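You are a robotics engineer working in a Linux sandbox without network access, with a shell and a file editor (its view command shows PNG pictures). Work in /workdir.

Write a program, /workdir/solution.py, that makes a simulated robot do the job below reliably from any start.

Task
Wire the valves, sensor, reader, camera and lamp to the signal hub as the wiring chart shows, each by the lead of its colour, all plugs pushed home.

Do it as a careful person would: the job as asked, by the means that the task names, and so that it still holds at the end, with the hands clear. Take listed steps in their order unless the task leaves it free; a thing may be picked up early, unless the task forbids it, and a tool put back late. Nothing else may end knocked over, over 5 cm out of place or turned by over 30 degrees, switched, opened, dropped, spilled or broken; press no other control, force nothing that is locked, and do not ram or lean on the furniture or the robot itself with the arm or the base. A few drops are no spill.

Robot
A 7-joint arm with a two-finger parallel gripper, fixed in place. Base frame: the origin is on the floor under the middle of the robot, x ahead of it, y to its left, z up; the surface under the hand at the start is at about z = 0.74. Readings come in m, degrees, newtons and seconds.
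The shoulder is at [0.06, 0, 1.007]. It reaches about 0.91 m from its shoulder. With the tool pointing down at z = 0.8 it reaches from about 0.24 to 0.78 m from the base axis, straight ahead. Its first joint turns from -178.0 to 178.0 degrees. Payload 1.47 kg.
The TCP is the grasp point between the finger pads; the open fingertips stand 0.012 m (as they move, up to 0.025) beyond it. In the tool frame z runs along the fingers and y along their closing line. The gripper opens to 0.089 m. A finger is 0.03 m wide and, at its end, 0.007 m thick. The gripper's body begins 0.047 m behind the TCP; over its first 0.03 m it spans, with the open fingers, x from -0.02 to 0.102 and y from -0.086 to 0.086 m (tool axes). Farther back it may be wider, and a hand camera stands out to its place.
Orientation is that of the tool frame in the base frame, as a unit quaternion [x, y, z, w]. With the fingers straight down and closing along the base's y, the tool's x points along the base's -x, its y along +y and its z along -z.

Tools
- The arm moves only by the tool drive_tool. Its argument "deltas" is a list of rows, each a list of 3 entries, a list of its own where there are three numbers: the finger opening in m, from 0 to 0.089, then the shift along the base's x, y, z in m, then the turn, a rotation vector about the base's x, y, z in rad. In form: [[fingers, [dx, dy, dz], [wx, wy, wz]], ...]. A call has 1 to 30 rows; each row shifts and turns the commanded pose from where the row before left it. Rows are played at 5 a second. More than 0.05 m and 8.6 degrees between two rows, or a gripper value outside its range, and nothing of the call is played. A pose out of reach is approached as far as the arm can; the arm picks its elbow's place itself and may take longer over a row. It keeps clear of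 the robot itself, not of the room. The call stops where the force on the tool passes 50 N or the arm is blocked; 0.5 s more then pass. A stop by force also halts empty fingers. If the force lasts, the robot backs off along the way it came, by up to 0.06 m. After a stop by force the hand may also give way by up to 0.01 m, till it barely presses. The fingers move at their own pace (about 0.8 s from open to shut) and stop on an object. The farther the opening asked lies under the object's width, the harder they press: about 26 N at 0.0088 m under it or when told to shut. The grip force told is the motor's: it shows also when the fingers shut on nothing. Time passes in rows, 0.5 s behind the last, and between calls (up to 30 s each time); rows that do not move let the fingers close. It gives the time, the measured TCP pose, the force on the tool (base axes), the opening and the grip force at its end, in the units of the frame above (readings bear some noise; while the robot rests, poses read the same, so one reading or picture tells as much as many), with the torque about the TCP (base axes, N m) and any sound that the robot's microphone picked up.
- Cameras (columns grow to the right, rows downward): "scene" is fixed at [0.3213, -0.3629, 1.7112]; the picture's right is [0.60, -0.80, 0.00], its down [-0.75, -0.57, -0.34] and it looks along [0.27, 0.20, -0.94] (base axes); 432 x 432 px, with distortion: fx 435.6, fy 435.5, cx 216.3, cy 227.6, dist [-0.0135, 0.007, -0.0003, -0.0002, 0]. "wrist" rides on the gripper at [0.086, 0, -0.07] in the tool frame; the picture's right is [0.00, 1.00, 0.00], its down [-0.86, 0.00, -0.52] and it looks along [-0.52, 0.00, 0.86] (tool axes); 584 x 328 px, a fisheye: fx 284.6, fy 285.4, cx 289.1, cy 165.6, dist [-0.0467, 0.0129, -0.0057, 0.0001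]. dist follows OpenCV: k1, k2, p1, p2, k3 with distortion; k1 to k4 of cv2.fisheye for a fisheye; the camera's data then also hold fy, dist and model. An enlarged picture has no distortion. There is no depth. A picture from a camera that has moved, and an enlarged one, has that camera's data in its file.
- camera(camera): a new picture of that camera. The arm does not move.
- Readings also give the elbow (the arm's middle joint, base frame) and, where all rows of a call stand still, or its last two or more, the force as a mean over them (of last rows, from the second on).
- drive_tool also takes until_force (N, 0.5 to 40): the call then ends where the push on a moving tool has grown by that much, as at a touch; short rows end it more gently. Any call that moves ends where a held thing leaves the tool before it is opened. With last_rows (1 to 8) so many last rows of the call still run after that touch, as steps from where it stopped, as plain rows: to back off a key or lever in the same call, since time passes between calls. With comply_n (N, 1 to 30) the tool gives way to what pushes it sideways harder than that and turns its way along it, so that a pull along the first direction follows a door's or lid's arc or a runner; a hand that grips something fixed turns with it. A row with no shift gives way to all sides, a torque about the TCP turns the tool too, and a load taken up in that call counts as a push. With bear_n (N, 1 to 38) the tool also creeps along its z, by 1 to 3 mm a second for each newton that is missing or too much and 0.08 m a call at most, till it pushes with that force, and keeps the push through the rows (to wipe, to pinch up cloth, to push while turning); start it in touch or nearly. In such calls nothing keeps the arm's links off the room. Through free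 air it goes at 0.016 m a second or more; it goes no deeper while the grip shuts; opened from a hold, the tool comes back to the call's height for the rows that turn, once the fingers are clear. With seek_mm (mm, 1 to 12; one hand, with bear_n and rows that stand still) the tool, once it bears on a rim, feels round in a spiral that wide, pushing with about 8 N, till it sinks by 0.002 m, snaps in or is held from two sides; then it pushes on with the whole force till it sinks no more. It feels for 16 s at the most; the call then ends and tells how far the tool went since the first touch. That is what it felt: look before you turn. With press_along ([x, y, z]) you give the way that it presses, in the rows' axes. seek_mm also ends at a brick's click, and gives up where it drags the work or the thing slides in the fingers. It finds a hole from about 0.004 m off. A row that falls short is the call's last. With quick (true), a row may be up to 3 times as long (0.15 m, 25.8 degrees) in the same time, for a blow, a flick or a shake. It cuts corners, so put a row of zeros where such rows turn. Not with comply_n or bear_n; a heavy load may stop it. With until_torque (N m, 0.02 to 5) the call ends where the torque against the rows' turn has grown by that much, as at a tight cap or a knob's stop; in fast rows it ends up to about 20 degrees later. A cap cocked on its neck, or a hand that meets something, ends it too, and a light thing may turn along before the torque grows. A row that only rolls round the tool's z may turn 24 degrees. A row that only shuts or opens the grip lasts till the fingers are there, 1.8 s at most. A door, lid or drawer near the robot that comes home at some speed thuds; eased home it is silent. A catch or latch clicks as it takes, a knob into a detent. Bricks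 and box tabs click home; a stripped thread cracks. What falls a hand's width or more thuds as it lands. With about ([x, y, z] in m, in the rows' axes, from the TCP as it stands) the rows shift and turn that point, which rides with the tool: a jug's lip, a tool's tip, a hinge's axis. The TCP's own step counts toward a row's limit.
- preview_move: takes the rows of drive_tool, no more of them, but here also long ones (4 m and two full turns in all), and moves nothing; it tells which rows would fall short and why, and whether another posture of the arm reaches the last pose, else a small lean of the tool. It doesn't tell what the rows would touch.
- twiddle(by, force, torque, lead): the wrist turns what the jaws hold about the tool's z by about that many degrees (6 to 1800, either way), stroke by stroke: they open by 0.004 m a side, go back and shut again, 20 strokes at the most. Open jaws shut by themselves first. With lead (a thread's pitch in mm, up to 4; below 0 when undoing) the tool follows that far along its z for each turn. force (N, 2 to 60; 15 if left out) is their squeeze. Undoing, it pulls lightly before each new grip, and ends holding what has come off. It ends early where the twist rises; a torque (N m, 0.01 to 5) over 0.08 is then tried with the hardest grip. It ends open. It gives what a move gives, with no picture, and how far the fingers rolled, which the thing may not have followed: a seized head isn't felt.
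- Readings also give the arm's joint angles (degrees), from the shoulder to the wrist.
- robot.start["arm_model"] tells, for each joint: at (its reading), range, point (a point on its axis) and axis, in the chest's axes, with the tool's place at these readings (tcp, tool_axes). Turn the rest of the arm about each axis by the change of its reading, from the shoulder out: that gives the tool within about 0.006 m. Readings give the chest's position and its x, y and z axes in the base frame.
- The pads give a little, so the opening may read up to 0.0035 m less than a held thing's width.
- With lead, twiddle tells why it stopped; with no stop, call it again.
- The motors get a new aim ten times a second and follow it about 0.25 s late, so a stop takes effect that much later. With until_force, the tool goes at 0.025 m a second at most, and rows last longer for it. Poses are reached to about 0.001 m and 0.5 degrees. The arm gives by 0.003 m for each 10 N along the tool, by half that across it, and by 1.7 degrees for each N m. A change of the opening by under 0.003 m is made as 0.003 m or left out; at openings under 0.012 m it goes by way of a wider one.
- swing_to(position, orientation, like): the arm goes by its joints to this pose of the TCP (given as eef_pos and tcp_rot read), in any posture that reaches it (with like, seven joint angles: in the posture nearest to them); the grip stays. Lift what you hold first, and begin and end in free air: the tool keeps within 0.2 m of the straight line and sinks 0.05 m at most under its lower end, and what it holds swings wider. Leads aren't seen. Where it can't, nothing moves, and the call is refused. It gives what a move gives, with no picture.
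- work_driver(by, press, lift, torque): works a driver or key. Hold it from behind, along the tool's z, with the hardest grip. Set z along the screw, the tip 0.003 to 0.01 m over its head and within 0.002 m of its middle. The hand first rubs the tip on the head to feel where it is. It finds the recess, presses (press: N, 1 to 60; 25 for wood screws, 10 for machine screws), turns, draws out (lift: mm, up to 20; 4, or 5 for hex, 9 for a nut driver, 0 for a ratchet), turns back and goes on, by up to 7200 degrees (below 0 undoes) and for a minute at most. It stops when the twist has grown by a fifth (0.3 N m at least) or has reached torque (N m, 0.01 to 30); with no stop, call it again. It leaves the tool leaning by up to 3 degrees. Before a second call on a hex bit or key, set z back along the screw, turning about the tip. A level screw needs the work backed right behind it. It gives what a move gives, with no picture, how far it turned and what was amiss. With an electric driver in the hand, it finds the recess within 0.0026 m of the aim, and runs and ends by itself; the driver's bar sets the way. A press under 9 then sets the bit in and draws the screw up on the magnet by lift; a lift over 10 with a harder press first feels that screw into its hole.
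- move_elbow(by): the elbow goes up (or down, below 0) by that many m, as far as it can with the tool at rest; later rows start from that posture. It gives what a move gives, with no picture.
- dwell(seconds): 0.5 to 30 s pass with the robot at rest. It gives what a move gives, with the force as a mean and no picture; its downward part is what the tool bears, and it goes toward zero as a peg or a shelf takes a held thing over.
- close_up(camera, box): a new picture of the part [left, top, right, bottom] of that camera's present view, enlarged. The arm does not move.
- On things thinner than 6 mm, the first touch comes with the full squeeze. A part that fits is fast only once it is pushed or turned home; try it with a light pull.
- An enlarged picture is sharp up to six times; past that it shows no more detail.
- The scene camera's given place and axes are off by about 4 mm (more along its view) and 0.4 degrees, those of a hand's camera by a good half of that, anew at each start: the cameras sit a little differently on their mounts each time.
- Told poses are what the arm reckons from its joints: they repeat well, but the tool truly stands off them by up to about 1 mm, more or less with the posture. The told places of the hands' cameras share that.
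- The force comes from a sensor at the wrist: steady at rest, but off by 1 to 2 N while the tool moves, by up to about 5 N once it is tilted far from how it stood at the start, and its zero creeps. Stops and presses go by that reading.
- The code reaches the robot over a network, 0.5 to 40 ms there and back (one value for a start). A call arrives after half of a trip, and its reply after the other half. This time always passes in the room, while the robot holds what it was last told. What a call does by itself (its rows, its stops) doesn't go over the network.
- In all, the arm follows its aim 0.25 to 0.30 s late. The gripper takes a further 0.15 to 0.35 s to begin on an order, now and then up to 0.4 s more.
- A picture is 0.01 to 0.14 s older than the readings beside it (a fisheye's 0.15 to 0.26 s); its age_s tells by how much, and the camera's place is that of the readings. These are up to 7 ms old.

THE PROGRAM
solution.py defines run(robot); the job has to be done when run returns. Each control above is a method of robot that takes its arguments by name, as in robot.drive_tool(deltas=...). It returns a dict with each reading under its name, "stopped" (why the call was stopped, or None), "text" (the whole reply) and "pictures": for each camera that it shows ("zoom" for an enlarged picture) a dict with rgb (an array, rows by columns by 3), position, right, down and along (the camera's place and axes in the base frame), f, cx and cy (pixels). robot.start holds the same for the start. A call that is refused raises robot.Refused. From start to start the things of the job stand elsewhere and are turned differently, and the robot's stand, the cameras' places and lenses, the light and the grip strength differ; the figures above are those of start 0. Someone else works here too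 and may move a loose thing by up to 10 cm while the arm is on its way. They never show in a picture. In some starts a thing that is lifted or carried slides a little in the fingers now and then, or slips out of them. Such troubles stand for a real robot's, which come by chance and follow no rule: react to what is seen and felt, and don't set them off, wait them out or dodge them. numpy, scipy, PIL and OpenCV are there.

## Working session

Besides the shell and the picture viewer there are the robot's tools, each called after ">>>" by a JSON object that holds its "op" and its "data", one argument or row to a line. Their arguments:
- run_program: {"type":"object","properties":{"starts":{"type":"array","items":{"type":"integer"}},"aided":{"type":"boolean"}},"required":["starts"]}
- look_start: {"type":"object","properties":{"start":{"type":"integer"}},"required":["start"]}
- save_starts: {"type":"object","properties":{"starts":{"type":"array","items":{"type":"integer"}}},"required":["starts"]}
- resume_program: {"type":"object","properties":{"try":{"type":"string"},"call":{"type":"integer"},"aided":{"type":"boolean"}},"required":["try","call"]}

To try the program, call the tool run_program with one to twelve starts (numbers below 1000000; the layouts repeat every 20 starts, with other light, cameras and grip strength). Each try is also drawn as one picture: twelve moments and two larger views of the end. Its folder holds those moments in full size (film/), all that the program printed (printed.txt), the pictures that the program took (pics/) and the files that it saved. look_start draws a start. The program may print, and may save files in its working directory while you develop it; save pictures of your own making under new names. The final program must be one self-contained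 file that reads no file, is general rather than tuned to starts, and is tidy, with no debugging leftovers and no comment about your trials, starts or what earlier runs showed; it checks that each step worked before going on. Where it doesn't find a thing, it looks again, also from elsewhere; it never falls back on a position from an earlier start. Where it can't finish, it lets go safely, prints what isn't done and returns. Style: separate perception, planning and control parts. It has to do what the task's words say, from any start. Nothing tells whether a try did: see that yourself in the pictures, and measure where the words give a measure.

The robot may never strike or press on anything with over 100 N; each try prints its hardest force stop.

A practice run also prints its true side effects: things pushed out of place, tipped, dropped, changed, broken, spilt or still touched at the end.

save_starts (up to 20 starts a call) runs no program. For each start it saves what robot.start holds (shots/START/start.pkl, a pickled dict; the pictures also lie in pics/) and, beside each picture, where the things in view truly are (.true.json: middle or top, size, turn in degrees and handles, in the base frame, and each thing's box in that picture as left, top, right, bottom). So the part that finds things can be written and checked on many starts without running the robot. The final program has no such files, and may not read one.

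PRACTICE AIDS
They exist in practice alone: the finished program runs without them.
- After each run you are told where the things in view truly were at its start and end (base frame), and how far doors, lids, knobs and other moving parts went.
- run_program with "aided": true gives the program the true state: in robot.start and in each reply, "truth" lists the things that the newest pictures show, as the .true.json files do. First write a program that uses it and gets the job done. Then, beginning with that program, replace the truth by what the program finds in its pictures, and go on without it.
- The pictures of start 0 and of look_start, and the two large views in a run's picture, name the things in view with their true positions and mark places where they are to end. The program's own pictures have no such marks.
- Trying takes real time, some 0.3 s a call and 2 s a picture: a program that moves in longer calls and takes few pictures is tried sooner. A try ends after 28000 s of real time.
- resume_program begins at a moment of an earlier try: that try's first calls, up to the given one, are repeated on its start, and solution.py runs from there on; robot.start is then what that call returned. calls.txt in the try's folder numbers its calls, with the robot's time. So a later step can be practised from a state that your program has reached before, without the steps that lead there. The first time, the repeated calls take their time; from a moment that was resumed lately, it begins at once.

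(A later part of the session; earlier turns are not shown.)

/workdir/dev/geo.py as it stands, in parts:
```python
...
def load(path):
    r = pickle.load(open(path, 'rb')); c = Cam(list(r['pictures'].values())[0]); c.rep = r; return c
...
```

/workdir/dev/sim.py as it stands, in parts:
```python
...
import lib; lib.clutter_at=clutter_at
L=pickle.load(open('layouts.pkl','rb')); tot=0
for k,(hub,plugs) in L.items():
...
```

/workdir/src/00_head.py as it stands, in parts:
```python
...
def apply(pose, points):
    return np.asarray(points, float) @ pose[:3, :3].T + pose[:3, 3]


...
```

>>> {"op": "run_program", "data": {
  "starts": [20,21,22,23,25,26,28,29,33,34,39,52],
  "aided": false
}}

```text
start 20: the program ran to its end; ended at 1244 s after 486 calls; force stops 0; side effects: none; picture: runs/018_start20/film.png
truly, at the start (base frame, m): red lead middle [0.487, 0.058, 0.743]; red plug middle [0.596, 0.048, 0.747], turned -107.0 degrees; red plug middle [0.602, 0.024, 0.747], turned -101.0 degrees; blue lead middle [0.542, 0.125, 0.743]; blue plug middle [0.653, 0.168, 0.747], turned -82.0 degrees; blue plug middle [0.66, 0.116, 0.747], turned -82.0 degrees; yellow lead middle [0.527, -0.035, 0.743]; yellow plug middle [0.646, -0.015, 0.747], turned -93.0 degrees; yellow plug middle [0.643, -0.067, 0.747], turned -93.0 degrees; black lead middle [0.498, -0.149, 0.743]; black plug middle [0.61, -0.108, 0.747], turned -82.0 degrees; black plug middle [0.616, -0.159, 0.747], turned -82.0 degrees; green lead middle [0.54, -0.42, 0.743]; green plug middle [0.645, -0.365, 0.747], turned -75.0 degrees; green plug middle [0.658, -0.415, 0.747], turned -75.0 degrees; purple lead middle [0.472, -0.25, 0.743]
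truly, at the end (base frame, m): red lead middle [0.597, 0.085, 0.76]; red plug middle [0.693, 0.202, 0.78], turned -89.0 degrees; red plug middle [0.693, -0.034, 0.78], turned -91.0 degrees; blue lead middle [0.584, 0.082, 0.761]; blue plug middle [0.693, 0.158, 0.78], turned -90.0 degrees; blue plug middle [0.693, 0.005, 0.78], turned -90.0 degrees; yellow lead middle [0.587, 0.003, 0.758]; yellow plug middle [0.695, 0.083, 0.78], turned -90.0 degrees; yellow plug middle [0.695, -0.075, 0.78], turned -90.0 degrees; black lead middle [0.584, -0.191, 0.761]; black plug middle [0.693, -0.115, 0.78], turned -90.0 degrees; black plug middle [0.693, -0.265, 0.78], turned -91.0 degrees; green lead middle [0.597, -0.277, 0.766]; green plug middle [0.693, -0.155, 0.78], turned -90.0 degrees; green plug middle [0.693, -0.401, 0.78], turned -90.0 degrees; purple lead middle [0.583, -0.261, 0.76]
[236, 44, 340, 148]} 3.1s
  fit_seated_plug[pic482, (710.1,156.6,778.6 y-0.1 p0.0 r0.0), blue] = [(710.1,156.6,778.8 y0.3 p0.9 r0.2), 0.9496] cpu0.3
  plug_at = (710.1,156.6,779.9 y0.3 p0.9 r0.2) cpu0.4
  examine = (710.1,156.6,779.9 y0.3 p0.9 r0.2) cpu0.4
  check = True cpu0.4
> check [red, D] [3467s]
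> examine [red, D] [3467s]
> plug_at [red, D] [3467s]
    #483 drive_tool 4 {} 2.9s t=1238.6 (705.5,201.6,920.1 y-0.2 p-2.3 r-0.1) F[-0.1   0.47 -1.04] o22.9 j[ 51  72 -88  58  74  96 172] 
    #484 close_up 0 {'box': [236, 44, 340, 148]} 3.1s
  fit_seated_plug[pic484, (710.3,200.7,778.0 y-0.1 p0.0 r0.0), red] = [(710.0,200.5,778.2 y0.8 p1.4 r0.1), 0.8774] cpu0.3
  plug_at = (710.0,200.5,779.9 y0.8 p1.4 r0.1) cpu0.4
  examine = (710.0,200.5,779.9 y0.8 p1.4 r0.1) cpu0.4
  check = True cpu0.4
  audit = True cpu4.7
All plugs are home.
    #485 drive_tool 11 {} 3.8s t=1244.3 (439.8,-0.1,1030.4 y0.4 p-19.9 r-0.1) F[-0.4  0.6 -0.7] o22.9 j[  99   72 -131  138   62   88  131] 
                                                                                                                                                                                                                                                                                                                                                                                                                                                                                                                                                                                                                                                                                                                                                                                                                                                                                                                                                                                                                                                                                                                                                                                                                                                                                                                                                                                                                                                                                                                                                            
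END 3477 s real

start 21: the simulator could not run this start; take another

start 22: the simulator could not run this start; take another

start 23: the program ran to its end; ended at 1256 s after 453 calls; force stops 0; side effects: none; picture: runs/018_start23/film.png
truly, at the start (base frame, m): red lead middle [0.444, 0.106, 0.743]; red plug middle [0.562, 0.119, 0.747], turned -97.0 degrees; red plug middle [0.556, 0.067, 0.747], turned -97.0 degrees; blue lead middle [0.542, 0.192, 0.743]; blue plug middle [0.656, 0.225, 0.747], turned -87.0 degrees; blue plug middle [0.659, 0.173, 0.747], turned -87.0 degrees; yellow lead middle [0.541, -0.007, 0.743]; yellow plug middle [0.652, 0.042, 0.747], turned -78.0 degrees; yellow plug middle [0.662, -0.009, 0.747], turned -78.0 degrees; black lead middle [0.517, -0.137, 0.744]; black plug middle [0.604, -0.053, 0.747], turned -59.0 degrees; black plug middle [0.631, -0.107, 0.748], turned -60.0 degrees; green lead middle [0.531, -0.297, 0.743]; green plug middle [0.649, -0.308, 0.747], turned -108.0 degrees; green plug middle [0.633, -0.357, 0.747], turned -108.0 degrees; purple lead middle [0.535, -0.149, 0.745]
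truly, at the end (base frame, m): red lead middle [0.596, 0.135, 0.765]; red plug middle [0.693, 0.252, 0.78], turned -90.0 degrees; red plug middle [0.693, 0.015, 0.78], turned -90.0 degrees; blue lead middle [0.584, 0.133, 0.76]; blue plug middle [0.693, 0.208, 0.78], turned -90.0 degrees; blue plug middle [0.693, 0.055, 0.78], turned -90.0 degrees; yellow lead middle [0.585, 0.054, 0.76]; yellow plug middle [0.695, 0.133, 0.78], turned -90.0 degrees; yellow plug middle [0.695, -0.025, 0.78], turned -90.0 degrees; black lead middle [0.587, -0.156, 0.761]; black plug middle [0.693, -0.065, 0.78], turned -90.0 degrees; black plug middle [0.693, -0.215, 0.78], turned -90.0 degrees; green lead middle [0.597, -0.228, 0.766]; green plug middle [0.693, -0.105, 0.78], turned -90.0 degrees; green plug middle [0.693, -0.351, 0.78], turned -90.0 degrees; purple lead middle [0.588, -0.189, 0.76]
44, 335, 146]} 3.0s
  fit_seated_plug[pic449, (708.1,207.9,783.3 y0.1 p0.0 r0.0), blue] = [(708.6,208.5,783.0 y0.4 p-1.6 r0.1), 0.8783] cpu0.3
  plug_at = (708.6,208.5,779.6 y0.4 p-1.6 r0.1) cpu0.4
  examine = (708.6,208.5,779.6 y0.4 p-1.6 r0.1) cpu0.4
  check = True cpu0.4
> check [red, D] [3339s]
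> examine [red, D] [3339s]
> plug_at [red, D] [3339s]
    #450 drive_tool 4 {} 2.9s t=1250.8 (697.1,250.3,921.3 y0.3 p-4.5 r-0.0) F[-0.04  0.52  0.78] o22.8 j[  54   81 -103   58   89  102  175] 
    #451 close_up 0 {'box': [233, 45, 335, 147]} 2.8s
  fit_seated_plug[pic451, (708.0,251.5,782.9 y0.1 p0.0 r0.0), red] = [(708.6,252.7,782.5 y0.2 p-0.5 r0.4), 0.8774] cpu0.3
  plug_at = (708.6,252.7,779.6 y0.2 p-0.5 r0.4) cpu0.4
  examine = (708.6,252.7,779.6 y0.2 p-0.5 r0.4) cpu0.4
  check = True cpu0.4
  audit = True cpu4.7
All plugs are home.
    #452 drive_tool 11 {} 4.0s t=1256.2 (440.7,0.3,1030.3 y-0.2 p-20.1 r0.0) F[0.8 0.2 0.5] o22.8 j[  88   85 -133  137   70  102  126] 
                                                                                                                                                                                                                                                                                                                                                                                                                                                                                                                                                                                                                                                                                                                                                                                                                                                                                                                                                                                                                                                                                                                                                                                                                                                                                                                                                                                                                                                                                                                                                            
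END 3349 s real

start 25: the program ran to its end; ended at 3616 s after 1306 calls; force stops 0; side effects: none; picture: runs/018_start25/film.png
truly, at the start (base frame, m): red lead middle [0.518, 0.137, 0.743]; red plug middle [0.636, 0.124, 0.747], turned -109.0 degrees; red plug middle [0.619, 0.075, 0.747], turned -109.0 degrees; blue lead middle [0.543, 0.222, 0.743]; blue plug middle [0.654, 0.264, 0.747], turned -82.0 degrees; blue plug middle [0.661, 0.213, 0.747], turned -82.0 degrees; yellow lead middle [0.533, 0.012, 0.743]; yellow plug middle [0.653, 0.029, 0.747], turned -94.0 degrees; yellow plug middle [0.649, -0.023, 0.747], turned -94.0 degrees; black lead middle [0.54, -0.111, 0.743]; black plug middle [0.648, -0.076, 0.747], turned -77.0 degrees; black plug middle [0.66, -0.127, 0.747], turned -77.0 degrees; green lead middle [0.479, -0.359, 0.743]; green plug middle [0.58, -0.296, 0.747], turned -71.0 degrees; green plug middle [0.597, -0.346, 0.747], turned -71.0 degrees; purple lead middle [0.461, -0.168, 0.743]
truly, at the end (base frame, m): red lead middle [0.591, 0.118, 0.747]; red plug middle [0.651, 0.255, 0.748], turned -62.0 degrees; red plug middle [0.701, 0.08, 0.747], turned -27.0 degrees; blue lead middle [0.582, 0.125, 0.753]; blue plug middle [0.693, 0.208, 0.779], turned -89.0 degrees; blue plug middle [0.646, -0.004, 0.752], turned -130.0 degrees; yellow lead middle [0.594, 0.084, 0.751]; yellow plug middle [0.683, 0.15, 0.747], turned -106.0 degrees; yellow plug middle [0.695, -0.025, 0.78], turned -90.0 degrees; black lead middle [0.584, -0.131, 0.761]; black plug middle [0.693, -0.065, 0.78], turned -90.0 degrees; black plug middle [0.693, -0.215, 0.78], turned -91.0 degrees; green lead middle [0.597, -0.227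, 0.767]; green plug middle [0.693, -0.105, 0.781], turned -90.0 degrees; green plug middle [0.693, -0.351, 0.78], turned -90.0 degrees; purple lead middle [0.583, -0.214, 0.759]
F[-0.5  0.7  0.9] o23.1 j[ -13   39   46  103  -53   43 -119] 
Traceback (most recent call last):
  File "solution.py", line 2019, in run
    try: _run(_Robot(robot))
         ~~~~^^^^^^^^^^^^^^^
  File "solution.py", line 1917, in run
    Wiring(hand, rail, leads).run()
    ~~~~~~~~~~~~~~~~~~~~~~~~~~~~~^^
  File "solution.py", line 1979, in g
    try: r = f(*a, **k)
             ~^^^^^^^^^
  File "solution.py", line 1905, in run
    self.work_round(number * SETBACKS_PER_ROUND)
    ~~~~~~~~~~~~~~~^^^^^^^^^^^^^^^^^^^^^^^^^^^^^
  File "solution.py", line 1979, in g
    try: r = f(*a, **k)
             ~^^^^^^^^^
  File "solution.py", line 1901, in work_round
    attempt(self.advance, patience)
    ~~~~~~~^^^^^^^^^^^^^^^^^^^^^^^^
  File "solution.py", line 178, in attempt
    return step(*arguments)
  File "solution.py", line 1999, in _adv
    if _N[0] > _LIMIT: raise SystemError('time limit')
                       ^^^^^^^^^^^^^^^^^^^^^^^^^^^^^^^
SystemError: time limit
                                                                                                                                                                                                                                                                                                                                                                                                                                                                                                                                                                                                                                                                                                                                                                                                                                                                                                                                                                                                                                                                                                                                                                                                                                                                                      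                                                                                                                                                                                                                                                                      
END 7766 s real

start 26: the simulator could not run this start; take another

start 28: the simulator could not run this start; take another

start 29: the program ran to its end; ended at 1128 s after 430 calls; force stops 0; side effects: none; picture: runs/018_start29/film.png
truly, at the start (base frame, m): red lead middle [0.481, 0.08, 0.744]; red plug middle [0.598, 0.053, 0.747], turned -111.0 degrees; red plug middle [0.58, 0.024, 0.747], turned -109.0 degrees; blue lead middle [0.484, 0.121, 0.744]; blue plug middle [0.578, 0.181, 0.747], turned -77.0 degrees; blue plug middle [0.609, 0.129, 0.747], turned -76.0 degrees; yellow lead middle [0.484, -0.034, 0.743]; yellow plug middle [0.605, -0.023, 0.747], turned -97.0 degrees; yellow plug middle [0.598, -0.074, 0.747], turned -97.0 degrees; black lead middle [0.509, -0.172, 0.743]; black plug middle [0.615, -0.12, 0.747], turned -75.0 degrees; black plug middle [0.628, -0.17, 0.747], turned -77.0 degrees; green lead middle [0.522, -0.428, 0.743]; green plug middle [0.621, -0.363, 0.747], turned -69.0 degrees; green plug middle [0.64, -0.411, 0.747], turned -69.0 degrees; purple lead middle [0.485, -0.239, 0.744]
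truly, at the end (base frame, m): red lead middle [0.597, 0.088, 0.763]; red plug middle [0.693, 0.202, 0.78], turned -90.0 degrees; red plug middle [0.693, -0.034, 0.78], turned -92.0 degrees; blue lead middle [0.586, 0.094, 0.76]; blue plug middle [0.693, 0.158, 0.78], turned -90.0 degrees; blue plug middle [0.693, 0.005, 0.78], turned -90.0 degrees; yellow lead middle [0.584, 0.004, 0.762]; yellow plug middle [0.695, 0.083, 0.78], turned -90.0 degrees; yellow plug middle [0.695, -0.075, 0.78], turned -90.0 degrees; black lead middle [0.583, -0.193, 0.762]; black plug middle [0.693, -0.115, 0.78], turned -90.0 degrees; black plug middle [0.693, -0.265, 0.78], turned -91.0 degrees; green lead middle [0.598, -0.272, 0.764]; green plug middle [0.693, -0.155, 0.78], turned -90.0 degrees; green plug middle [0.693, -0.401, 0.78], turned -91.0 degrees; purple lead middle [0.584, -0.274, 0.762]
 [239, 44, 339, 144]} 3.0s
  fit_seated_plug[pic426, (709.1,160.1,780.4 y0.1 p0.0 r0.0), blue] = [(709.2,160.4,780.3 y0.2 p-0.0 r0.3), 0.9207] cpu0.2
  plug_at = (709.2,160.4,779.2 y0.2 p-0.0 r0.3) cpu0.2
  examine = (709.2,160.4,779.2 y0.2 p-0.0 r0.3) cpu0.2
  check = True cpu0.2
> check [red, D] [3167s]
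> examine [red, D] [3167s]
> plug_at [red, D] [3167s]
    #427 drive_tool 4 {} 2.8s t=1122.7 (705.1,202.9,920.4 y-0.0 p-2.1 r0.1) F[-0.52  0.08 -0.36] o22.8 j[ 51  73 -90  57  76  97 172] 
    #428 close_up 0 {'box': [239, 44, 339, 144]} 2.9s
  fit_seated_plug[pic428, (708.9,203.9,780.4 y0.1 p0.0 r0.0), red] = [(709.1,204.5,780.4 y0.6 p0.6 r0.2), 0.8782] cpu0.3
  plug_at = (709.1,204.5,779.2 y0.6 p0.6 r0.2) cpu0.3
  examine = (709.1,204.5,779.2 y0.6 p0.6 r0.2) cpu0.3
  check = True cpu0.3
  audit = True cpu3.5
All plugs are home.
    #429 drive_tool 11 {} 4.2s t=1127.8 (439.9,0.4,1030.4 y0.4 p-20.0 r-0.1) F[-0.8 -0.1 -0.1] o22.8 j[  98   74 -131  138   63   90  130] 
                                                                                                                                                                                                                                                                                                                                                                                                                                                                                                                                                                                                                                                                                                                                                                                                                                                                                                                                                                                                                                                                                                                                                                                                                                                                                                                                                                                                                                                                                                                                                            
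END 3178 s real

start 33: the program ran to its end; ended at 1323 s after 502 calls; force stops 0; side effects: none; picture: runs/018_start33/film.png
truly, at the start (base frame, m): red lead middle [0.456, 0.155, 0.743]; red plug middle [0.571, 0.184, 0.748], turned -90.0 degrees; red plug middle [0.572, 0.131, 0.747], turned -90.0 degrees; blue lead middle [0.549, 0.168, 0.744]; blue plug middle [0.635, 0.25, 0.747], turned -58.0 degrees; blue plug middle [0.661, 0.205, 0.747], turned -58.0 degrees; yellow lead middle [0.531, 0.084, 0.743]; yellow plug middle [0.654, 0.097, 0.747], turned -105.0 degrees; yellow plug middle [0.64, 0.046, 0.747], turned -105.0 degrees; black lead middle [0.487, -0.007, 0.743]; black plug middle [0.606, -0.01, 0.747], turned -104.0 degrees; black plug middle [0.593, -0.06, 0.747], turned -104.0 degrees; green lead middle [0.504, -0.26, 0.743]; green plug middle [0.622, -0.263, 0.747], turned -104.0 degrees; green plug middle [0.61, -0.313, 0.747], turned -104.0 degrees; purple lead middle [0.487, -0.149, 0.743]
truly, at the end (base frame, m): red lead middle [0.596, 0.185, 0.764]; red plug middle [0.693, 0.302, 0.78], turned -89.0 degrees; red plug middle [0.693, 0.065, 0.78], turned -90.0 degrees; blue lead middle [0.584, 0.182, 0.761]; blue plug middle [0.693, 0.258, 0.78], turned -90.0 degrees; blue plug middle [0.693, 0.105, 0.781], turned -90.0 degrees; yellow lead middle [0.586, 0.095, 0.76]; yellow plug middle [0.695, 0.183, 0.78], turned -89.0 degrees; yellow plug middle [0.695, 0.025, 0.78], turned -90.0 degrees; black lead middle [0.584, -0.089, 0.761]; black plug middle [0.693, -0.015, 0.78], turned -91.0 degrees; black plug middle [0.693, -0.165, 0.78], turned -90.0 degrees; green lead middle [0.597, -0.177, 0.767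]; green plug middle [0.693, -0.055, 0.781], turned -90.0 degrees; green plug middle [0.693, -0.301, 0.78], turned -90.0 degrees; purple lead middle [0.583, -0.164, 0.76]
   #498 drive_tool 11 {} 3.5s t=1304.7 (439.8,-0.9,1030.2 y0.1 p-19.9 r0.2) F[-0.2  0.1 -0.7] o22.8 j[  85   87 -133  137   71  105  125] 
    #499 swing_to 0 {'position': [0.44, 0.0, 1.03], 'like': [-85, 65, 85, 120, -80, 55, -130]} 7.1s t=1314.3 (440.2,0.1,1030.0 y-0.2 p-20.0 r0.0) F[ 0.   0.  -0.4] o22.8 j[-108   64  132  140  -56   78 -135] 
    #500 drive_tool 13 {} 3.3s t=1318.2 (687.5,300.5,922.2 y0.1 p-9.2 r-0.1) F[ 0.72  0.01 -0.1 ] o22.8 j[  -4   58   63   63  -56   78 -131] 
    #501 close_up 0 {'box': [239, 42, 343, 146]} 2.7s
  fit_seated_plug[pic501, (709.8,301.5,781.2 y-0.0 p0.0 r0.0), red] = [(709.9,301.5,781.2 y0.9 p0.5 r-0.1), 0.7792] cpu0.3
  plug_at = (709.9,301.5,780.1 y0.9 p0.5 r-0.1) cpu0.3
  examine = (709.9,301.5,780.1 y0.9 p0.5 r-0.1) cpu0.3
  check = True cpu0.3
  audit = True cpu4.5
All plugs are home.
    #502 drive_tool 12 {} 3.9s t=1323.5 (440.6,-0.7,1030.1 y0.1 p-20.1 r-0.0) F[-0.1 -0.4 -0.1] o22.8 j[-109   63  132  140  -55   78 -136] 
                                                                                                                                                                                                                                                                                                                                                                                                                                                                                                                                                                                                                                                                                                                                                                                                                                                                                                                                                                                                                                                                                                                                                                                                                                                                                              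                                                                                                                                                                                                                                                              
END 3542 s real

start 34: the program did not end by itself; ended at 367 s after 193 calls; force stops 0; side effects: io red lead b is still touched; picture: runs/018_start34/film.png
truly, at the start (base frame, m): red lead middle [0.457, 0.094, 0.743]; red plug middle [0.571, 0.125, 0.747], turned -87.0 degrees; red plug middle [0.574, 0.073, 0.747], turned -87.0 degrees; blue lead middle [0.497, 0.203, 0.743]; blue plug middle [0.594, 0.272, 0.747], turned -67.0 degrees; blue plug middle [0.614, 0.224, 0.747], turned -67.0 degrees; yellow lead middle [0.534, 0.033, 0.743]; yellow plug middle [0.651, 0.067, 0.747], turned -88.0 degrees; yellow plug middle [0.652, 0.015, 0.747], turned -88.0 degrees; black lead middle [0.502, -0.112, 0.743]; black plug middle [0.616, -0.081, 0.747], turned -87.0 degrees; black plug middle [0.619, -0.133, 0.747], turned -87.0 degrees; green lead middle [0.468, -0.277, 0.743]; green plug middle [0.585, -0.282, 0.747], turned -103.0 degrees; green plug middle [0.575, -0.327, 0.747], turned -111.0 degrees; purple lead middle [0.548, -0.203, 0.743]
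truly, at the end (base frame, m): red lead middle [0.525, 0.015, 0.75]; red plug middle [0.576, 0.125, 0.747], turned -54.0 degrees; red plug middle [0.662, 0.014, 0.771], turned -90.0 degrees; blue lead middle [0.497, 0.203, 0.743]; blue plug middle [0.594, 0.272, 0.747], turned -67.0 degrees; blue plug middle [0.614, 0.224, 0.747], turned -67.0 degrees; yellow lead middle [0.562, -0.006, 0.752]; yellow plug middle [0.651, 0.067, 0.747], turned -84.0 degrees; yellow plug middle [0.695, -0.025, 0.78], turned -90.0 degrees; black lead middle [0.583, -0.14, 0.762]; black plug middle [0.693, -0.065, 0.78], turned -90.0 degrees; black plug middle [0.693, -0.215, 0.78], turned -90.0 degrees; green lead middle [0.56, -0.352, 0.752]; green plug middle [0.626, -0.257, 0.747], turned -58.0 degrees; green plug middle [0.693, -0.351, 0.78], turned -90.0 degrees; purple lead middle [0.568, -0.205, 0.754]
 F[-0.14 -0.53 -0.3 ] o29.9 j[  76   73 -100  126   79   80  131] 
    #181 close_up 0 {'box': [337, 26, 491, 180]} 1.8s
    #182 drive_tool 5 {} 1.2s t=342.9 (572.4,73.7,916.3 y7.3 p-0.2 r-0.0) F[0.05 0.32 0.08] o29.9 j[ 74  70 -99 106  68  93 139] 
    #183 close_up 0 {'box': [216, 19, 364, 167]} 1.8s
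    #184 drive_tool 4 {} 1.2s t=344.3 (565.8,71.6,842.9 y-0.0 p-11.8 r0.3) F[ 0.41  0.   -0.47] o29.9 j[ 84  77 -94 122  85  77 140] 
    #185 close_up 0 {'box': [184, 3, 398, 217]} 1.6s
  find_plugs red [[0.9823, (589.0,127.2,747.5 y6.0 p0.0 r0.0)], [0.9822, (591.1,71.6,747.5 y-0.0 p0.0 r0.0)]]
  fit_lying_plug[[pic183, pic181, pic185], (591.1,71.6,747.5 y-0.0 p0.0 r0.0), red, Rail] = [(591.3,73.8,747.5 y2.6 p0.0 r0.0), 0.8621] cpu0.2
  inspect = red@(591.3,73.8,747.5 y2.6 p0.0 r0.0) cpu1.9
  worst_cover[[red, blue, yellow, black, green, purple], red@(591.3,73.8,747.5 y2.6 p0.0 r0.0)->H2, dict] = None cpu0.0
  plan_grip[red@(591.3,73.8,747.5 y2.6 p0.0 r0.0)] = Grip((565.4,74.7,769.4 y2.6 p-15.0 r0.0) o22.8 t15.0 c0.41) cpu0.9
  plan_tow[red@(591.3,73.8,747.5 y2.6 p0.0 r0.0)] = Grip((554.3,72.1,769.3 y2.6 p0.0 r0.0) o27.0 t15.0 c0.10) cpu1.3
> plug_in [red@(591.3,73.8,747.5 y2.6 p0.0 r0.0)->H2, Grip((565.4,74.7,769.4 y2.6 p-15.0 r0.0) o22.8 t15.0 c0.41)] [703s]
> take [(591.3,73.8,747.5 y2.6 p0.0 r0.0), Grip((565.4,74.7,769.4 y2.6 p-15.0 r0.0) o22.8 t15.0 c0.41)] [703s]
    #186 drive_tool 2 {} 3.4s t=349.7 (551.2,74.6,822.4 y2.7 p-15.1 r-0.2) F[0.2 0.2 0.1] o22.8 j[ 88  78 -92 128  90  73 135] 
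    #187 drive_tool 7 {'until_force': 4.0} 1.7s t=351.6 (559.7,74.5,790.5 y2.7 p-15.1 r-0.2) F[ 0.1 -0.2 -0.1] o22.8 j[ 86  80 -87 127  94  71 135] 
    #188 drive_tool 8 {'until_force': 3.0} 2.0s t=353.8 (565.4,74.0,769.6 y2.7 p-14.9 r-0.2) F[-0.2  0.2  0.3] o22.8 j[ 85  81 -84 126  97  69 134] 
    #189 drive_tool 3 {} 1.9s t=355.3 (565.3,74.1,769.6 y2.7 p-14.9 r-0.2) F[-0.21  0.12  0.16] o15.2 j[ 85  81 -84 126  97  69 134] 
> carry [H2] [712s]
    #190 drive_tool 12 {'until_force': 6.0} 15.6s t=364.2 (653.8,15.3,830.1 y-0.3 p-14.9 r0.1) F[-0.1 -0.4 -0.2] o14.7 j[ 65  78 -89 107  89  74 137] 
> insert [H2] [728s]
> aim [H2] [728s]
    #191 drive_tool 2 {'until_force': 6.0} 3.8s t=366.2 (654.2,14.4,792.9 y-0.3 p-15.1 r0.1) F[-0.1 -0.2 -0.2] o14.7 j[ 64  81 -85 107  93  72 136] 
    #192 drive_tool 1 {} 1.1s t=366.9 (654.1,14.6,793.0 y-0.3 p-15.1 r0.1) F[-0.11 -0.2  -0.11] o14.7 j[ 64  81 -85 107  93  72 136] 
    #193 close_up 0 {'box': [211, 159, 373, 321]} 5.8s

start 39: the program ran to its end; ended at 3648 s after 1301 calls; force stops 0; side effects: none; picture: runs/018_start39/film.png
truly, at the start (base frame, m): red lead middle [0.536, 0.189, 0.743]; red plug middle [0.656, 0.197, 0.747], turned -106.0 degrees; red plug middle [0.642, 0.147, 0.747], turned -106.0 degrees; blue lead middle [0.427, 0.244, 0.743]; blue plug middle [0.539, 0.284, 0.747], turned -83.0 degrees; blue plug middle [0.545, 0.232, 0.747], turned -83.0 degrees; yellow lead middle [0.525, 0.034, 0.743]; yellow plug middle [0.633, 0.088, 0.747], turned -75.0 degrees; yellow plug middle [0.646, 0.038, 0.747], turned -79.0 degrees; black lead middle [0.515, -0.019, 0.745]; black plug middle [0.634, -0.02, 0.747], turned -102.0 degrees; black plug middle [0.621, -0.07, 0.747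], turned -101.0 degrees; green lead middle [0.484, -0.262, 0.743]; green plug middle [0.599, -0.232, 0.747], turned -88.0 degrees; green plug middle [0.601, -0.284, 0.747], turned -88.0 degrees; purple lead middle [0.513, -0.154, 0.743]
truly, at the end (base frame, m): red lead middle [0.596, 0.181, 0.767]; red plug middle [0.693, 0.065, 0.78], turned -90.0 degrees; blue lead middle [0.585, 0.19, 0.763]; blue plug middle [0.693, 0.105, 0.78], turned -90.0 degrees; yellow lead middle [0.585, 0.102, 0.759]; yellow plug middle [0.695, 0.183, 0.78], turned -89.0 degrees; yellow plug middle [0.694, 0.025, 0.78], turned -90.0 degrees; black lead middle [0.506, 0.025, 0.747]; black plug middle [0.607, 0.0, 0.749], turned 142.0 degrees; green lead middle [0.598, -0.178, 0.761]; green plug middle [0.693, -0.055, 0.78], turned -90.0 degrees; green plug middle [0.693, -0.301, 0.78], turned -90.0 degrees; purple lead middle [0.583, -0.161, 0.759]; purple plug middle [0.695, -0.095, 0.78], turned -90.0 degrees; purple plug middle [0.695, -0.233, 0.78], turned -90.0 degrees; wiring chart middle [0.88, 0.006, 0.873], turned -91.0 degrees
-45.3) F[-0.5 -1.2  0.4] o22.8 j[ 92  58 -65 137  76   5  97] 
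Traceback (most recent call last):
  File "solution.py", line 2019, in run
    try: _run(_Robot(robot))
         ~~~~^^^^^^^^^^^^^^^
  File "solution.py", line 1917, in run
    Wiring(hand, rail, leads).run()
    ~~~~~~~~~~~~~~~~~~~~~~~~~~~~~^^
  File "solution.py", line 1979, in g
    try: r = f(*a, **k)
             ~^^^^^^^^^
  File "solution.py", line 1905, in run
    self.work_round(number * SETBACKS_PER_ROUND)
    ~~~~~~~~~~~~~~~^^^^^^^^^^^^^^^^^^^^^^^^^^^^^
  File "solution.py", line 1979, in g
    try: r = f(*a, **k)
             ~^^^^^^^^^
  File "solution.py", line 1901, in work_round
    attempt(self.advance, patience)
    ~~~~~~~^^^^^^^^^^^^^^^^^^^^^^^^
  File "solution.py", line 178, in attempt
    return step(*arguments)
  File "solution.py", line 1999, in _adv
    if _N[0] > _LIMIT: raise SystemError('time limit')
                       ^^^^^^^^^^^^^^^^^^^^^^^^^^^^^^^
SystemError: time limit
                                                                                                                                                                                                                                                                                                                                                                                                                                                                                                                                                                                                                                                                                                                                                                                                                                                                                                                                                                                                                                                                                                                                                                                                                                                                                                                                                                                                                                                                                                                                        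                    
END 7597 s real

start 52: the program ran to its end; ended at 3530 s after 1312 calls; force stops 0; side effects: none; picture: runs/018_start52/film.png
truly, at the start (base frame, m): red lead middle [0.49, 0.039, 0.743]; red plug middle [0.601, 0.079, 0.747], turned -83.0 degrees; red plug middle [0.608, 0.027, 0.747], turned -83.0 degrees; blue lead middle [0.541, 0.18, 0.743]; blue plug middle [0.658, 0.194, 0.747], turned -96.0 degrees; blue plug middle [0.653, 0.142, 0.747], turned -96.0 degrees; yellow lead middle [0.543, -0.043, 0.743]; yellow plug middle [0.659, -0.009, 0.747], turned -86.0 degrees; yellow plug middle [0.662, -0.061, 0.747], turned -86.0 degrees; black lead middle [0.527, -0.135, 0.743]; black plug middle [0.641, -0.104, 0.747], turned -87.0 degrees; black plug middle [0.644, -0.156, 0.747], turned -87.0 degrees; green lead middle [0.45, -0.296, 0.744]; green plug middle [0.558, -0.26, 0.748], turned -87.0 degrees; green plug middle [0.573, -0.311, 0.747], turned -88.0 degrees; purple lead middle [0.538, -0.267, 0.743]
truly, at the end (base frame, m): red lead middle [0.597, 0.084, 0.761]; red plug middle [0.693, 0.202, 0.78], turned -89.0 degrees; red plug middle [0.693, -0.035, 0.78], turned -90.0 degrees; blue lead middle [0.584, 0.082, 0.76]; blue plug middle [0.693, 0.158, 0.78], turned -89.0 degrees; blue plug middle [0.693, 0.006, 0.78], turned -91.0 degrees; yellow lead middle [0.563, 0.039, 0.752]; yellow plug middle [0.695, 0.083, 0.78], turned -90.0 degrees; yellow plug middle [0.638, -0.08, 0.747], turned -128.0 degrees; black lead middle [0.611, -0.179, 0.763]; black plug middle [0.679, -0.094, 0.749], turned 23.0 degrees; black plug middle [0.692, -0.265, 0.779], turned -89.0 degrees; green lead middle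 [0.597, -0.279, 0.763]; green plug middle [0.693, -0.155, 0.78], turned -89.0 degrees; green plug middle [0.693, -0.4, 0.78], turned -91.0 degrees; purple lead middle [0.584, -0.269, 0.758]
F[ 1.9 -0.1 -0.1] o22.8 j[ -78   55   78  119  -74   51 -143] 
Traceback (most recent call last):
  File "solution.py", line 2019, in run
    try: _run(_Robot(robot))
         ~~~~^^^^^^^^^^^^^^^
  File "solution.py", line 1917, in run
    Wiring(hand, rail, leads).run()
    ~~~~~~~~~~~~~~~~~~~~~~~~~~~~~^^
  File "solution.py", line 1979, in g
    try: r = f(*a, **k)
             ~^^^^^^^^^
  File "solution.py", line 1905, in run
    self.work_round(number * SETBACKS_PER_ROUND)
    ~~~~~~~~~~~~~~~^^^^^^^^^^^^^^^^^^^^^^^^^^^^^
  File "solution.py", line 1979, in g
    try: r = f(*a, **k)
             ~^^^^^^^^^
  File "solution.py", line 1901, in work_round
    attempt(self.advance, patience)
    ~~~~~~~^^^^^^^^^^^^^^^^^^^^^^^^
  File "solution.py", line 178, in attempt
    return step(*arguments)
  File "solution.py", line 1999, in _adv
    if _N[0] > _LIMIT: raise SystemError('time limit')
                       ^^^^^^^^^^^^^^^^^^^^^^^^^^^^^^^
SystemError: time limit
                                                                                                                                                                                                                                                                                                                                                                                                                                                                                                                                                                                                                                                                                                                                                                                                                                                                                                                                                                                                                                                                                                                                                                                                                                                                          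                                                                                                                                                                                                                                                                                  
END 7319 s real
```

```bash
cd /workdir/dev; free -m; python over.py 018_start25 | cut -c1-250 | head -48; ls ../runs/018_start34 | grep -v "^p0" | head; for s in 21 22 26 28; do tail -n 2 ../runs/018_start$s/printed.txt | cut -c1-120; done
```

```text
               total        used        free      shared  buff/cache   available
Mem:            3984         389        3229          13         612        3595
Swap:              0           0           0
===== 018_start25
 ~ ~ ~ SCAN AUDIT
#31 193s greD [616,-340,744 y18] g0.34 t0.10 IN <snap> -0.2/9
#58 289s greH5* [600,-284,744 y27] t0.10 TOW(632,-320 y15)
#77 369s redD* ~ [653,119,744 y-18] t0.10 TOW(651,167 y-5)
#96 455s yelD [669,30,744 y-3] g0.34 t0.10 IN <snap> 0.6/8
#127 555s redH2 [637,70,744 y-18] g0.17 t0.10 IN <snap> 0.3/9
#157 661s bluH1 [679,217,744 y8] g0.20 t0.10 IN <snap> 0.1/7
#183 756s bluD [669,270,750 y35] g0.20 t0.10 IN seek touch <snap> 0.0/9
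#228 1965s redD [672,180,744 y26] g0.36 t0.11 IN <snap> 0.6/8
#260 2576s yelH3 [686,-31,745 y-45] hang-red1.0 g- t2.09 UNPLUG:redH2(672,111 y29) <pop>
#277 2672s yelH3 [647,-4,744 y-48] g0.17 t0.10 IN <snap> 0.3/10
#308 2831s redH2 [681,77,746 y18] hang-blue1.0 g2.21 t1.63 UNPLUG:bluH1(612,-58 y-45) <pop>
#325 2931s redH2 [663,32,745 y-0] g0.13 t0.10 IN <snap> 0.2/8
#357 3081s bluH1 [634,-35,745 y-67] hang-yellow1.0 g1.67 t1.60 UNPLUG:yelH3(612,-54 y-14) <pop>
#374 3197s bluH1 [574,-38 y-98] hang-yellow1.0 g1.66 t1.60 UNPLUG:yelD(672,134 y0) <pop>
#391 3298s yelD [699,140,744 y-20] hang-red0.1 hang-yellow1.0 hang-black1.0 g0.50 t0.10 IN touch !yellow plug does not sit well in fingers.
#431 3525s greH5* ~ [672,-270,744 y28] t0.10 TOW(672,-312 y17)
#449 3606s purD [590,-213,744 y-8] hang-purple0.2 g0.60 t0.10 IN <snap> 0.2/7
#477 3735s blaD [679,-123,744 y13] g0.37 t0.10 IN <snap> 0.1/10
#505 3864s purH6 [599,-150,744 y35] hang-purple0.1 g0.41 t0.10 IN <snap> 0.7/10
#535 4012s bluH1 ~ [575,-36 y-97] hang-yellow1.0 g1.64 t1.60 IN STOP[the force on the t] !blue plug was lost or held back on its way.
#559 4238s blaH4 ~ [665,-71,748 y36] g0.13 t0.10 IN seek <snap> 0.1/10
#592 4419s greH5 [682,-309,744 y12] g0.23 t0.11 IN <snap> 0.1/8
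#621 4562s yelD [700,145,744 y-24] hang-yellow1.0 hang-black0.2 g0.66 t0.29 IN ~ !yellow plug does not sit well in fingers.
#643 4683s bluH1* [619,-6,748 y-52] hang-yellow1.0 t1.61 !there is no room to move blue plug aside.
#651 4711s bluH1* [619,-6,746 y-52] hang-yellow1.0 t1.61 !there is no room to move blue plug aside.
#659 4740s yelH3 ~ [660,36,748 y49] hang-red1.0 hang-yellow0.4 hang-blue1.0 g2.05 t1.72 UNPLUG:redH2(672,123 y32) <pop>
#680 4850s yelH3 [627,88,745 y43] hang-red1.0 hang-blue1.0 g0.47 t0.11 IN <snap> 0.5/10
#711 5019s redH2 [709,94,744 y76] hang-red1.0 hang-black0.3 g- t- UNPLUG:redD(671,254 y0) <pop>
#728 5105s redD [653,273,745 y46] g0.13 t0.10 IN <snap> -0.1/9
#758 5240s redH2 [710,93,744 y72] hang-red1.0 g- t- UNPLUG:redD(671,254 y0) <pop>
#775 5331s redD [671,267,744 y32] g0.50 t0.16 IN <snap> 0.1/9
#802 5465s redH2 [710,93,744 y72] hang-red1.0 g- t- UNPLUG:redD(671,254 y0) <pop>
#819 5565s redD [661,267,746 y40] g0.65 t0.30 IN <snap> -0.1/10
#850 5725s redH2 [711,93,744 y69] hang-red1.0 g- t- UNPLUG:redD(671,254 y0) <pop>
#867 5818s redD [670,266,744 y31] g1.19 t0.28 IN <snap> -0.1/9
#897 5963s redH2 [711,93,744 y69] hang-red1.0 g- t- UNPLUG:redD(671,254 y0) <pop>
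#914 6070s redD [669,266,744 y30] g1.40 t0.32 IN <snap> 0.0/9
#942 6226s redH2 [711,93,744 y68] hang-red1.0 g- t- UNPLUG:redD(671,254 y0) <pop>
#959 6321s redD [669,264,744 y33] g1.58 t0.42 IN <snap> -0.1/9
#988 6437s redH2 [711,93,744 y68] hang-red1.0 g- t- UNPLUG:redD(671,254 y0) <pop> AUDIT -0.1/9 0.4/8 0.3/10 0.7/10 0.2/8 0.1/10 0.4/9 -2.7/0 0.0/0 -2.8/0 0.0/0 6.0/2 0.1/1 0.2/10 1.4/0 ~ 0.0/0
#1040 6626s redD [668,269,744 y30] g1.76 t0.39 TOW(651,281 y35)
#1057 6696s redD [651,278 y40] g0.78 t0.35 IN seek touch <snap> 0.1/8
#1109 6981s bluH1* [660,-14,743 y-42] hang-yellow1.0 t1.60 !there is no room to move blue plug aside.
#1117 7016s bluH1* [657,-13,746 y-41] hang-yellow1.0 t1.60 !there is no room to move blue plug aside.
#1125 7049s redH2 [709,97,744 y69] hang-red1.0 g- t- UNPLUG:redD(671,254 y0) <pop>
#1142 7126s redD [668,265,744 y27] g1.93 t0.51 IN <snap> 0.2/8
calls.txt
film
film.png
pics
printed.txt
solution.py
survey.pkl
    #209 drive_tool 4 {} 2.5s t=496.8 (639.7,-48.9,842.2 y-5.9 p-11.8 r0.0) F[ 0.69  0.9  -0.76] o30.0 j[ 58  68 -85 107
    #210 close_up 0 {'box': [180, 5, 396, 221]} 2.6s
    #262 close_up 0 {'box': [183, 2, 397, 216]} 5.1s
  find_plugs purple [[0.9839, (627.5,-141.3,746.5 y-24.0 p0.0 r0.0)]]
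    #250 drive_tool 5 {} 5.2s t=647.2 (619.3,-246.2,842.8 y-35.6 p-11.9 r-0.0) F[-0.23 -0.46  0.8 ] o30.0 j[ 35  77 -89 
    #251 close_up 0 {'box': [181, 11, 389, 219]} 4.8s
    #256 drive_tool 1 {} 3.5s t=564.7 (651.2,252.4,793.9 y-0.0 p-20.0 r0.1) F[0.25 0.61 0.43] o15.4 j[ -24   61   65   9
    #257 close_up 0 {'box': [214, 164, 372, 322]} 4.4s
```

```bash
cd /workdir/dev && cat wide.py | head -20; python wide.py 4 018_start25:77,96,127,157,183,228,260,277,308,325,357,374,391,535,659,711
```

```text
import sys,cv2,numpy as np
# wide.py cols run:n,n ...   wide wrist pictures, turned the right way up
C=int(sys.argv[1]); ims=[]
for a in sys.argv[2:]:
    r,ns=a.split(':')
    for n in ns.split(','):
        im=cv2.imread(f'/workdir/runs/{r}/p{int(n):04d}.png'); im=np.clip(255*(im/255.)**.75,0,255).astype(np.uint8)
        im=np.ascontiguousarray(im[:230,60:-60][::-1,::-1])
        cv2.putText(im,f'{r[-7:]} {n}',(3,14),0,.45,(255,0,255),1); ims.append(im)
while len(ims)%C: ims.append(ims[0]*0)
cv2.imwrite('/workdir/dev/a.png',np.vstack([np.hstack(ims[i:i+C]) for i in range(0,len(ims),C)]))
```

View /workdir/dev/a.png

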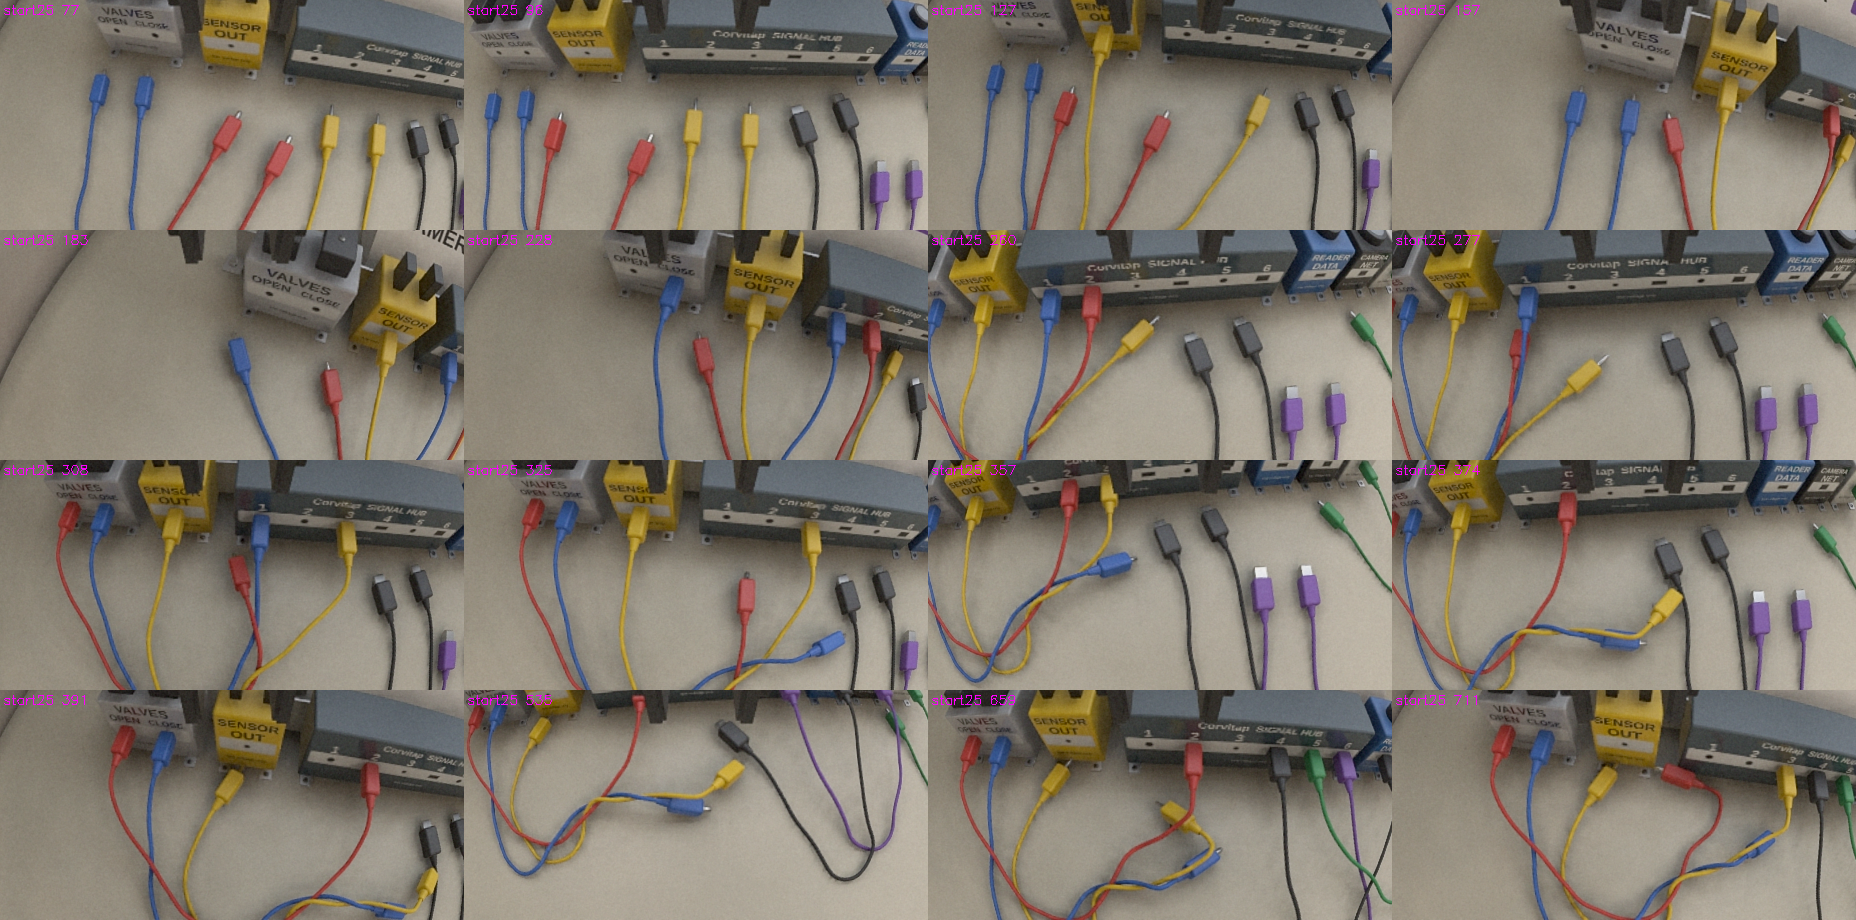

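```bash
cd /workdir/dev && python wide.py 4 018_start39:129,148,174,200,255,287,306,501 018_start52:31,57,83,110,137,347,412,461
```

```text
(no output)
```

View /workdir/dev/a.png

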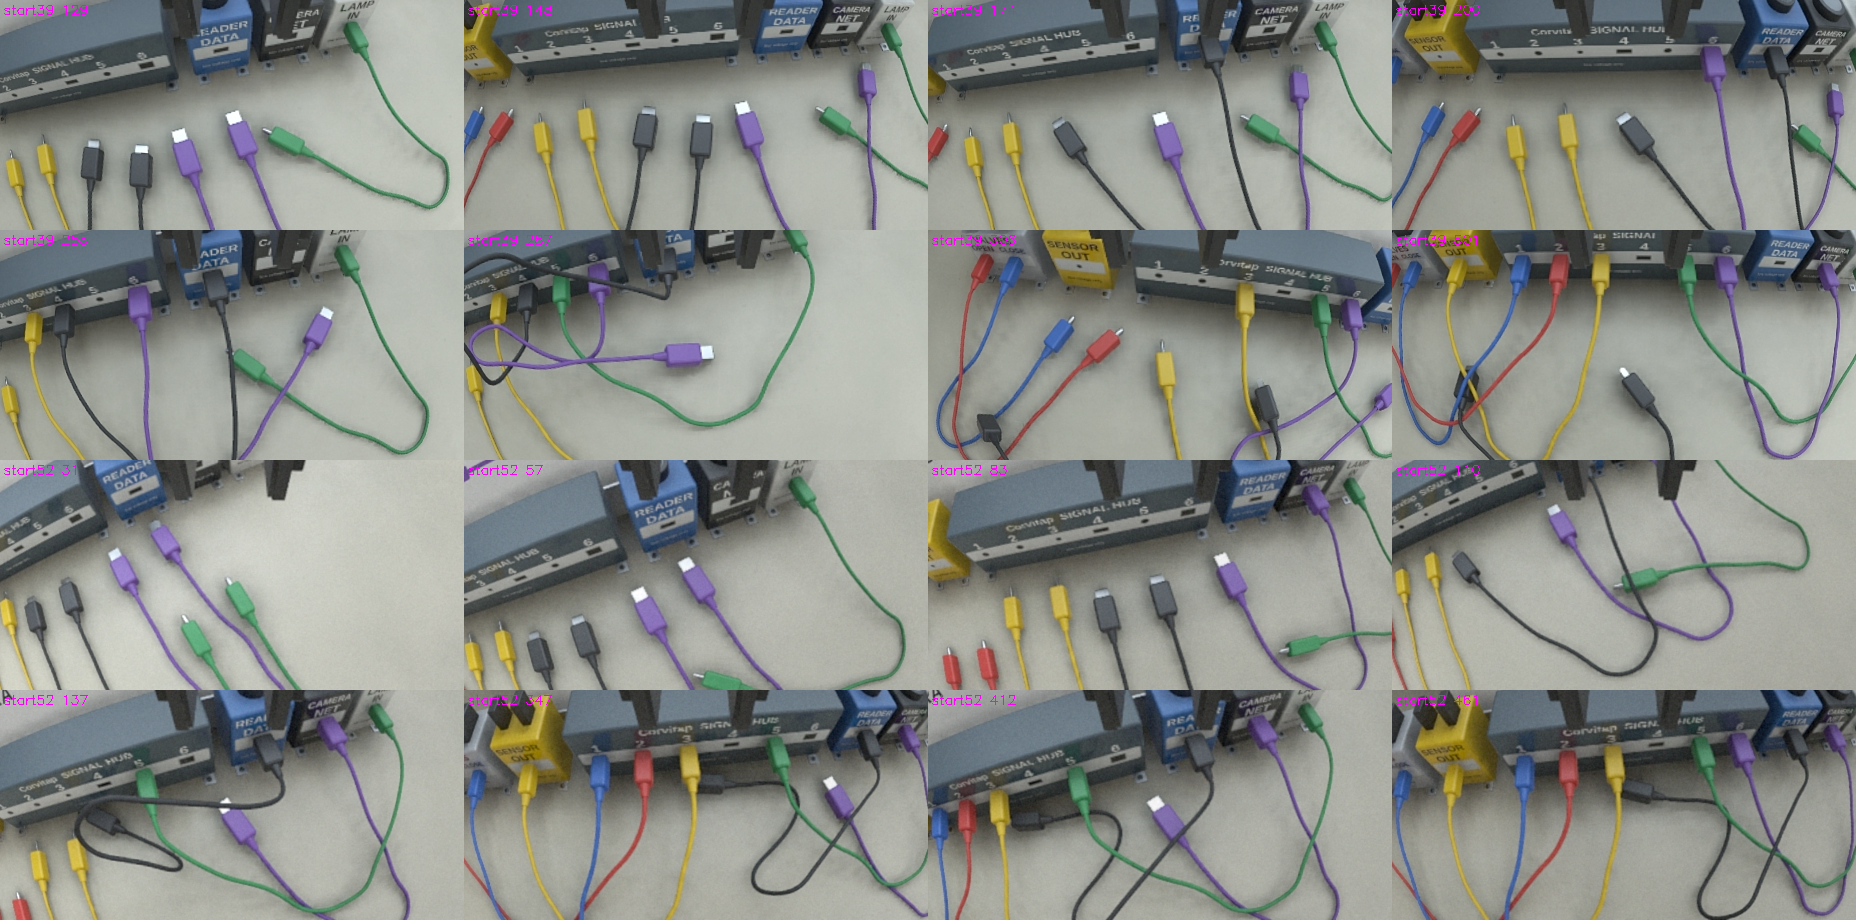

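```bash
cd /workdir/dev && cat > t34.py <<'E'
from lib import *
L=pickle.load(open('layouts.pkl','rb'))
SOCK=dict(red=(.297,.06),blue=(.253,.10),yellow=(.178,.02),black=(-.02,-.17),purple=(-.10,-.238),green=(-.06,-.306))
BGR=dict(red=(0,0,220),blue=(220,80,0),yellow=(0,190,220),black=(30,30,30),purple=(200,60,150),green=(60,170,0))
ims=[]
for k,(hub,plugs) in L.items():
    im=np.full((215,460,3),235,np.uint8); px=lambda p:(int(230-(p[1]-hub)*520),int((0.73-p[0])*520))
    for c,ps in plugs.items():
        for o in SOCK[c]: cv2.circle(im,px((.715,hub+o)),4,BGR[c],-1)
        apex=np.mean([apply(p,(-.043-.16,0,0)) for p in ps],0)
        for p in ps:
            cv2.line(im,px(p[:3,3]),px(apply(p,(-.035,0,0))),BGR[c],7); cv2.line(im,px(apply(p,(-.035,0,0))),px(apex+0.3*(p[:3,3]-np.mean([q[:3,3] for q in ps],0))),BGR[c],2)
    cv2.line(im,px((.72,0)),px((.3,0)),(150,150,150),1)
    cv2.putText(im,f'{k} hub {hub:.3f}',(3,205),0,.45,(0,0,0),1); ims.append(cv2.copyMakeBorder(im,1,1,1,1,0))
cv2.imwrite('a.png',np.vstack([np.hstack(ims[i:i+4]) for i in range(0,20,4)]))
E
python t34.py
```

```text
(no output)
```

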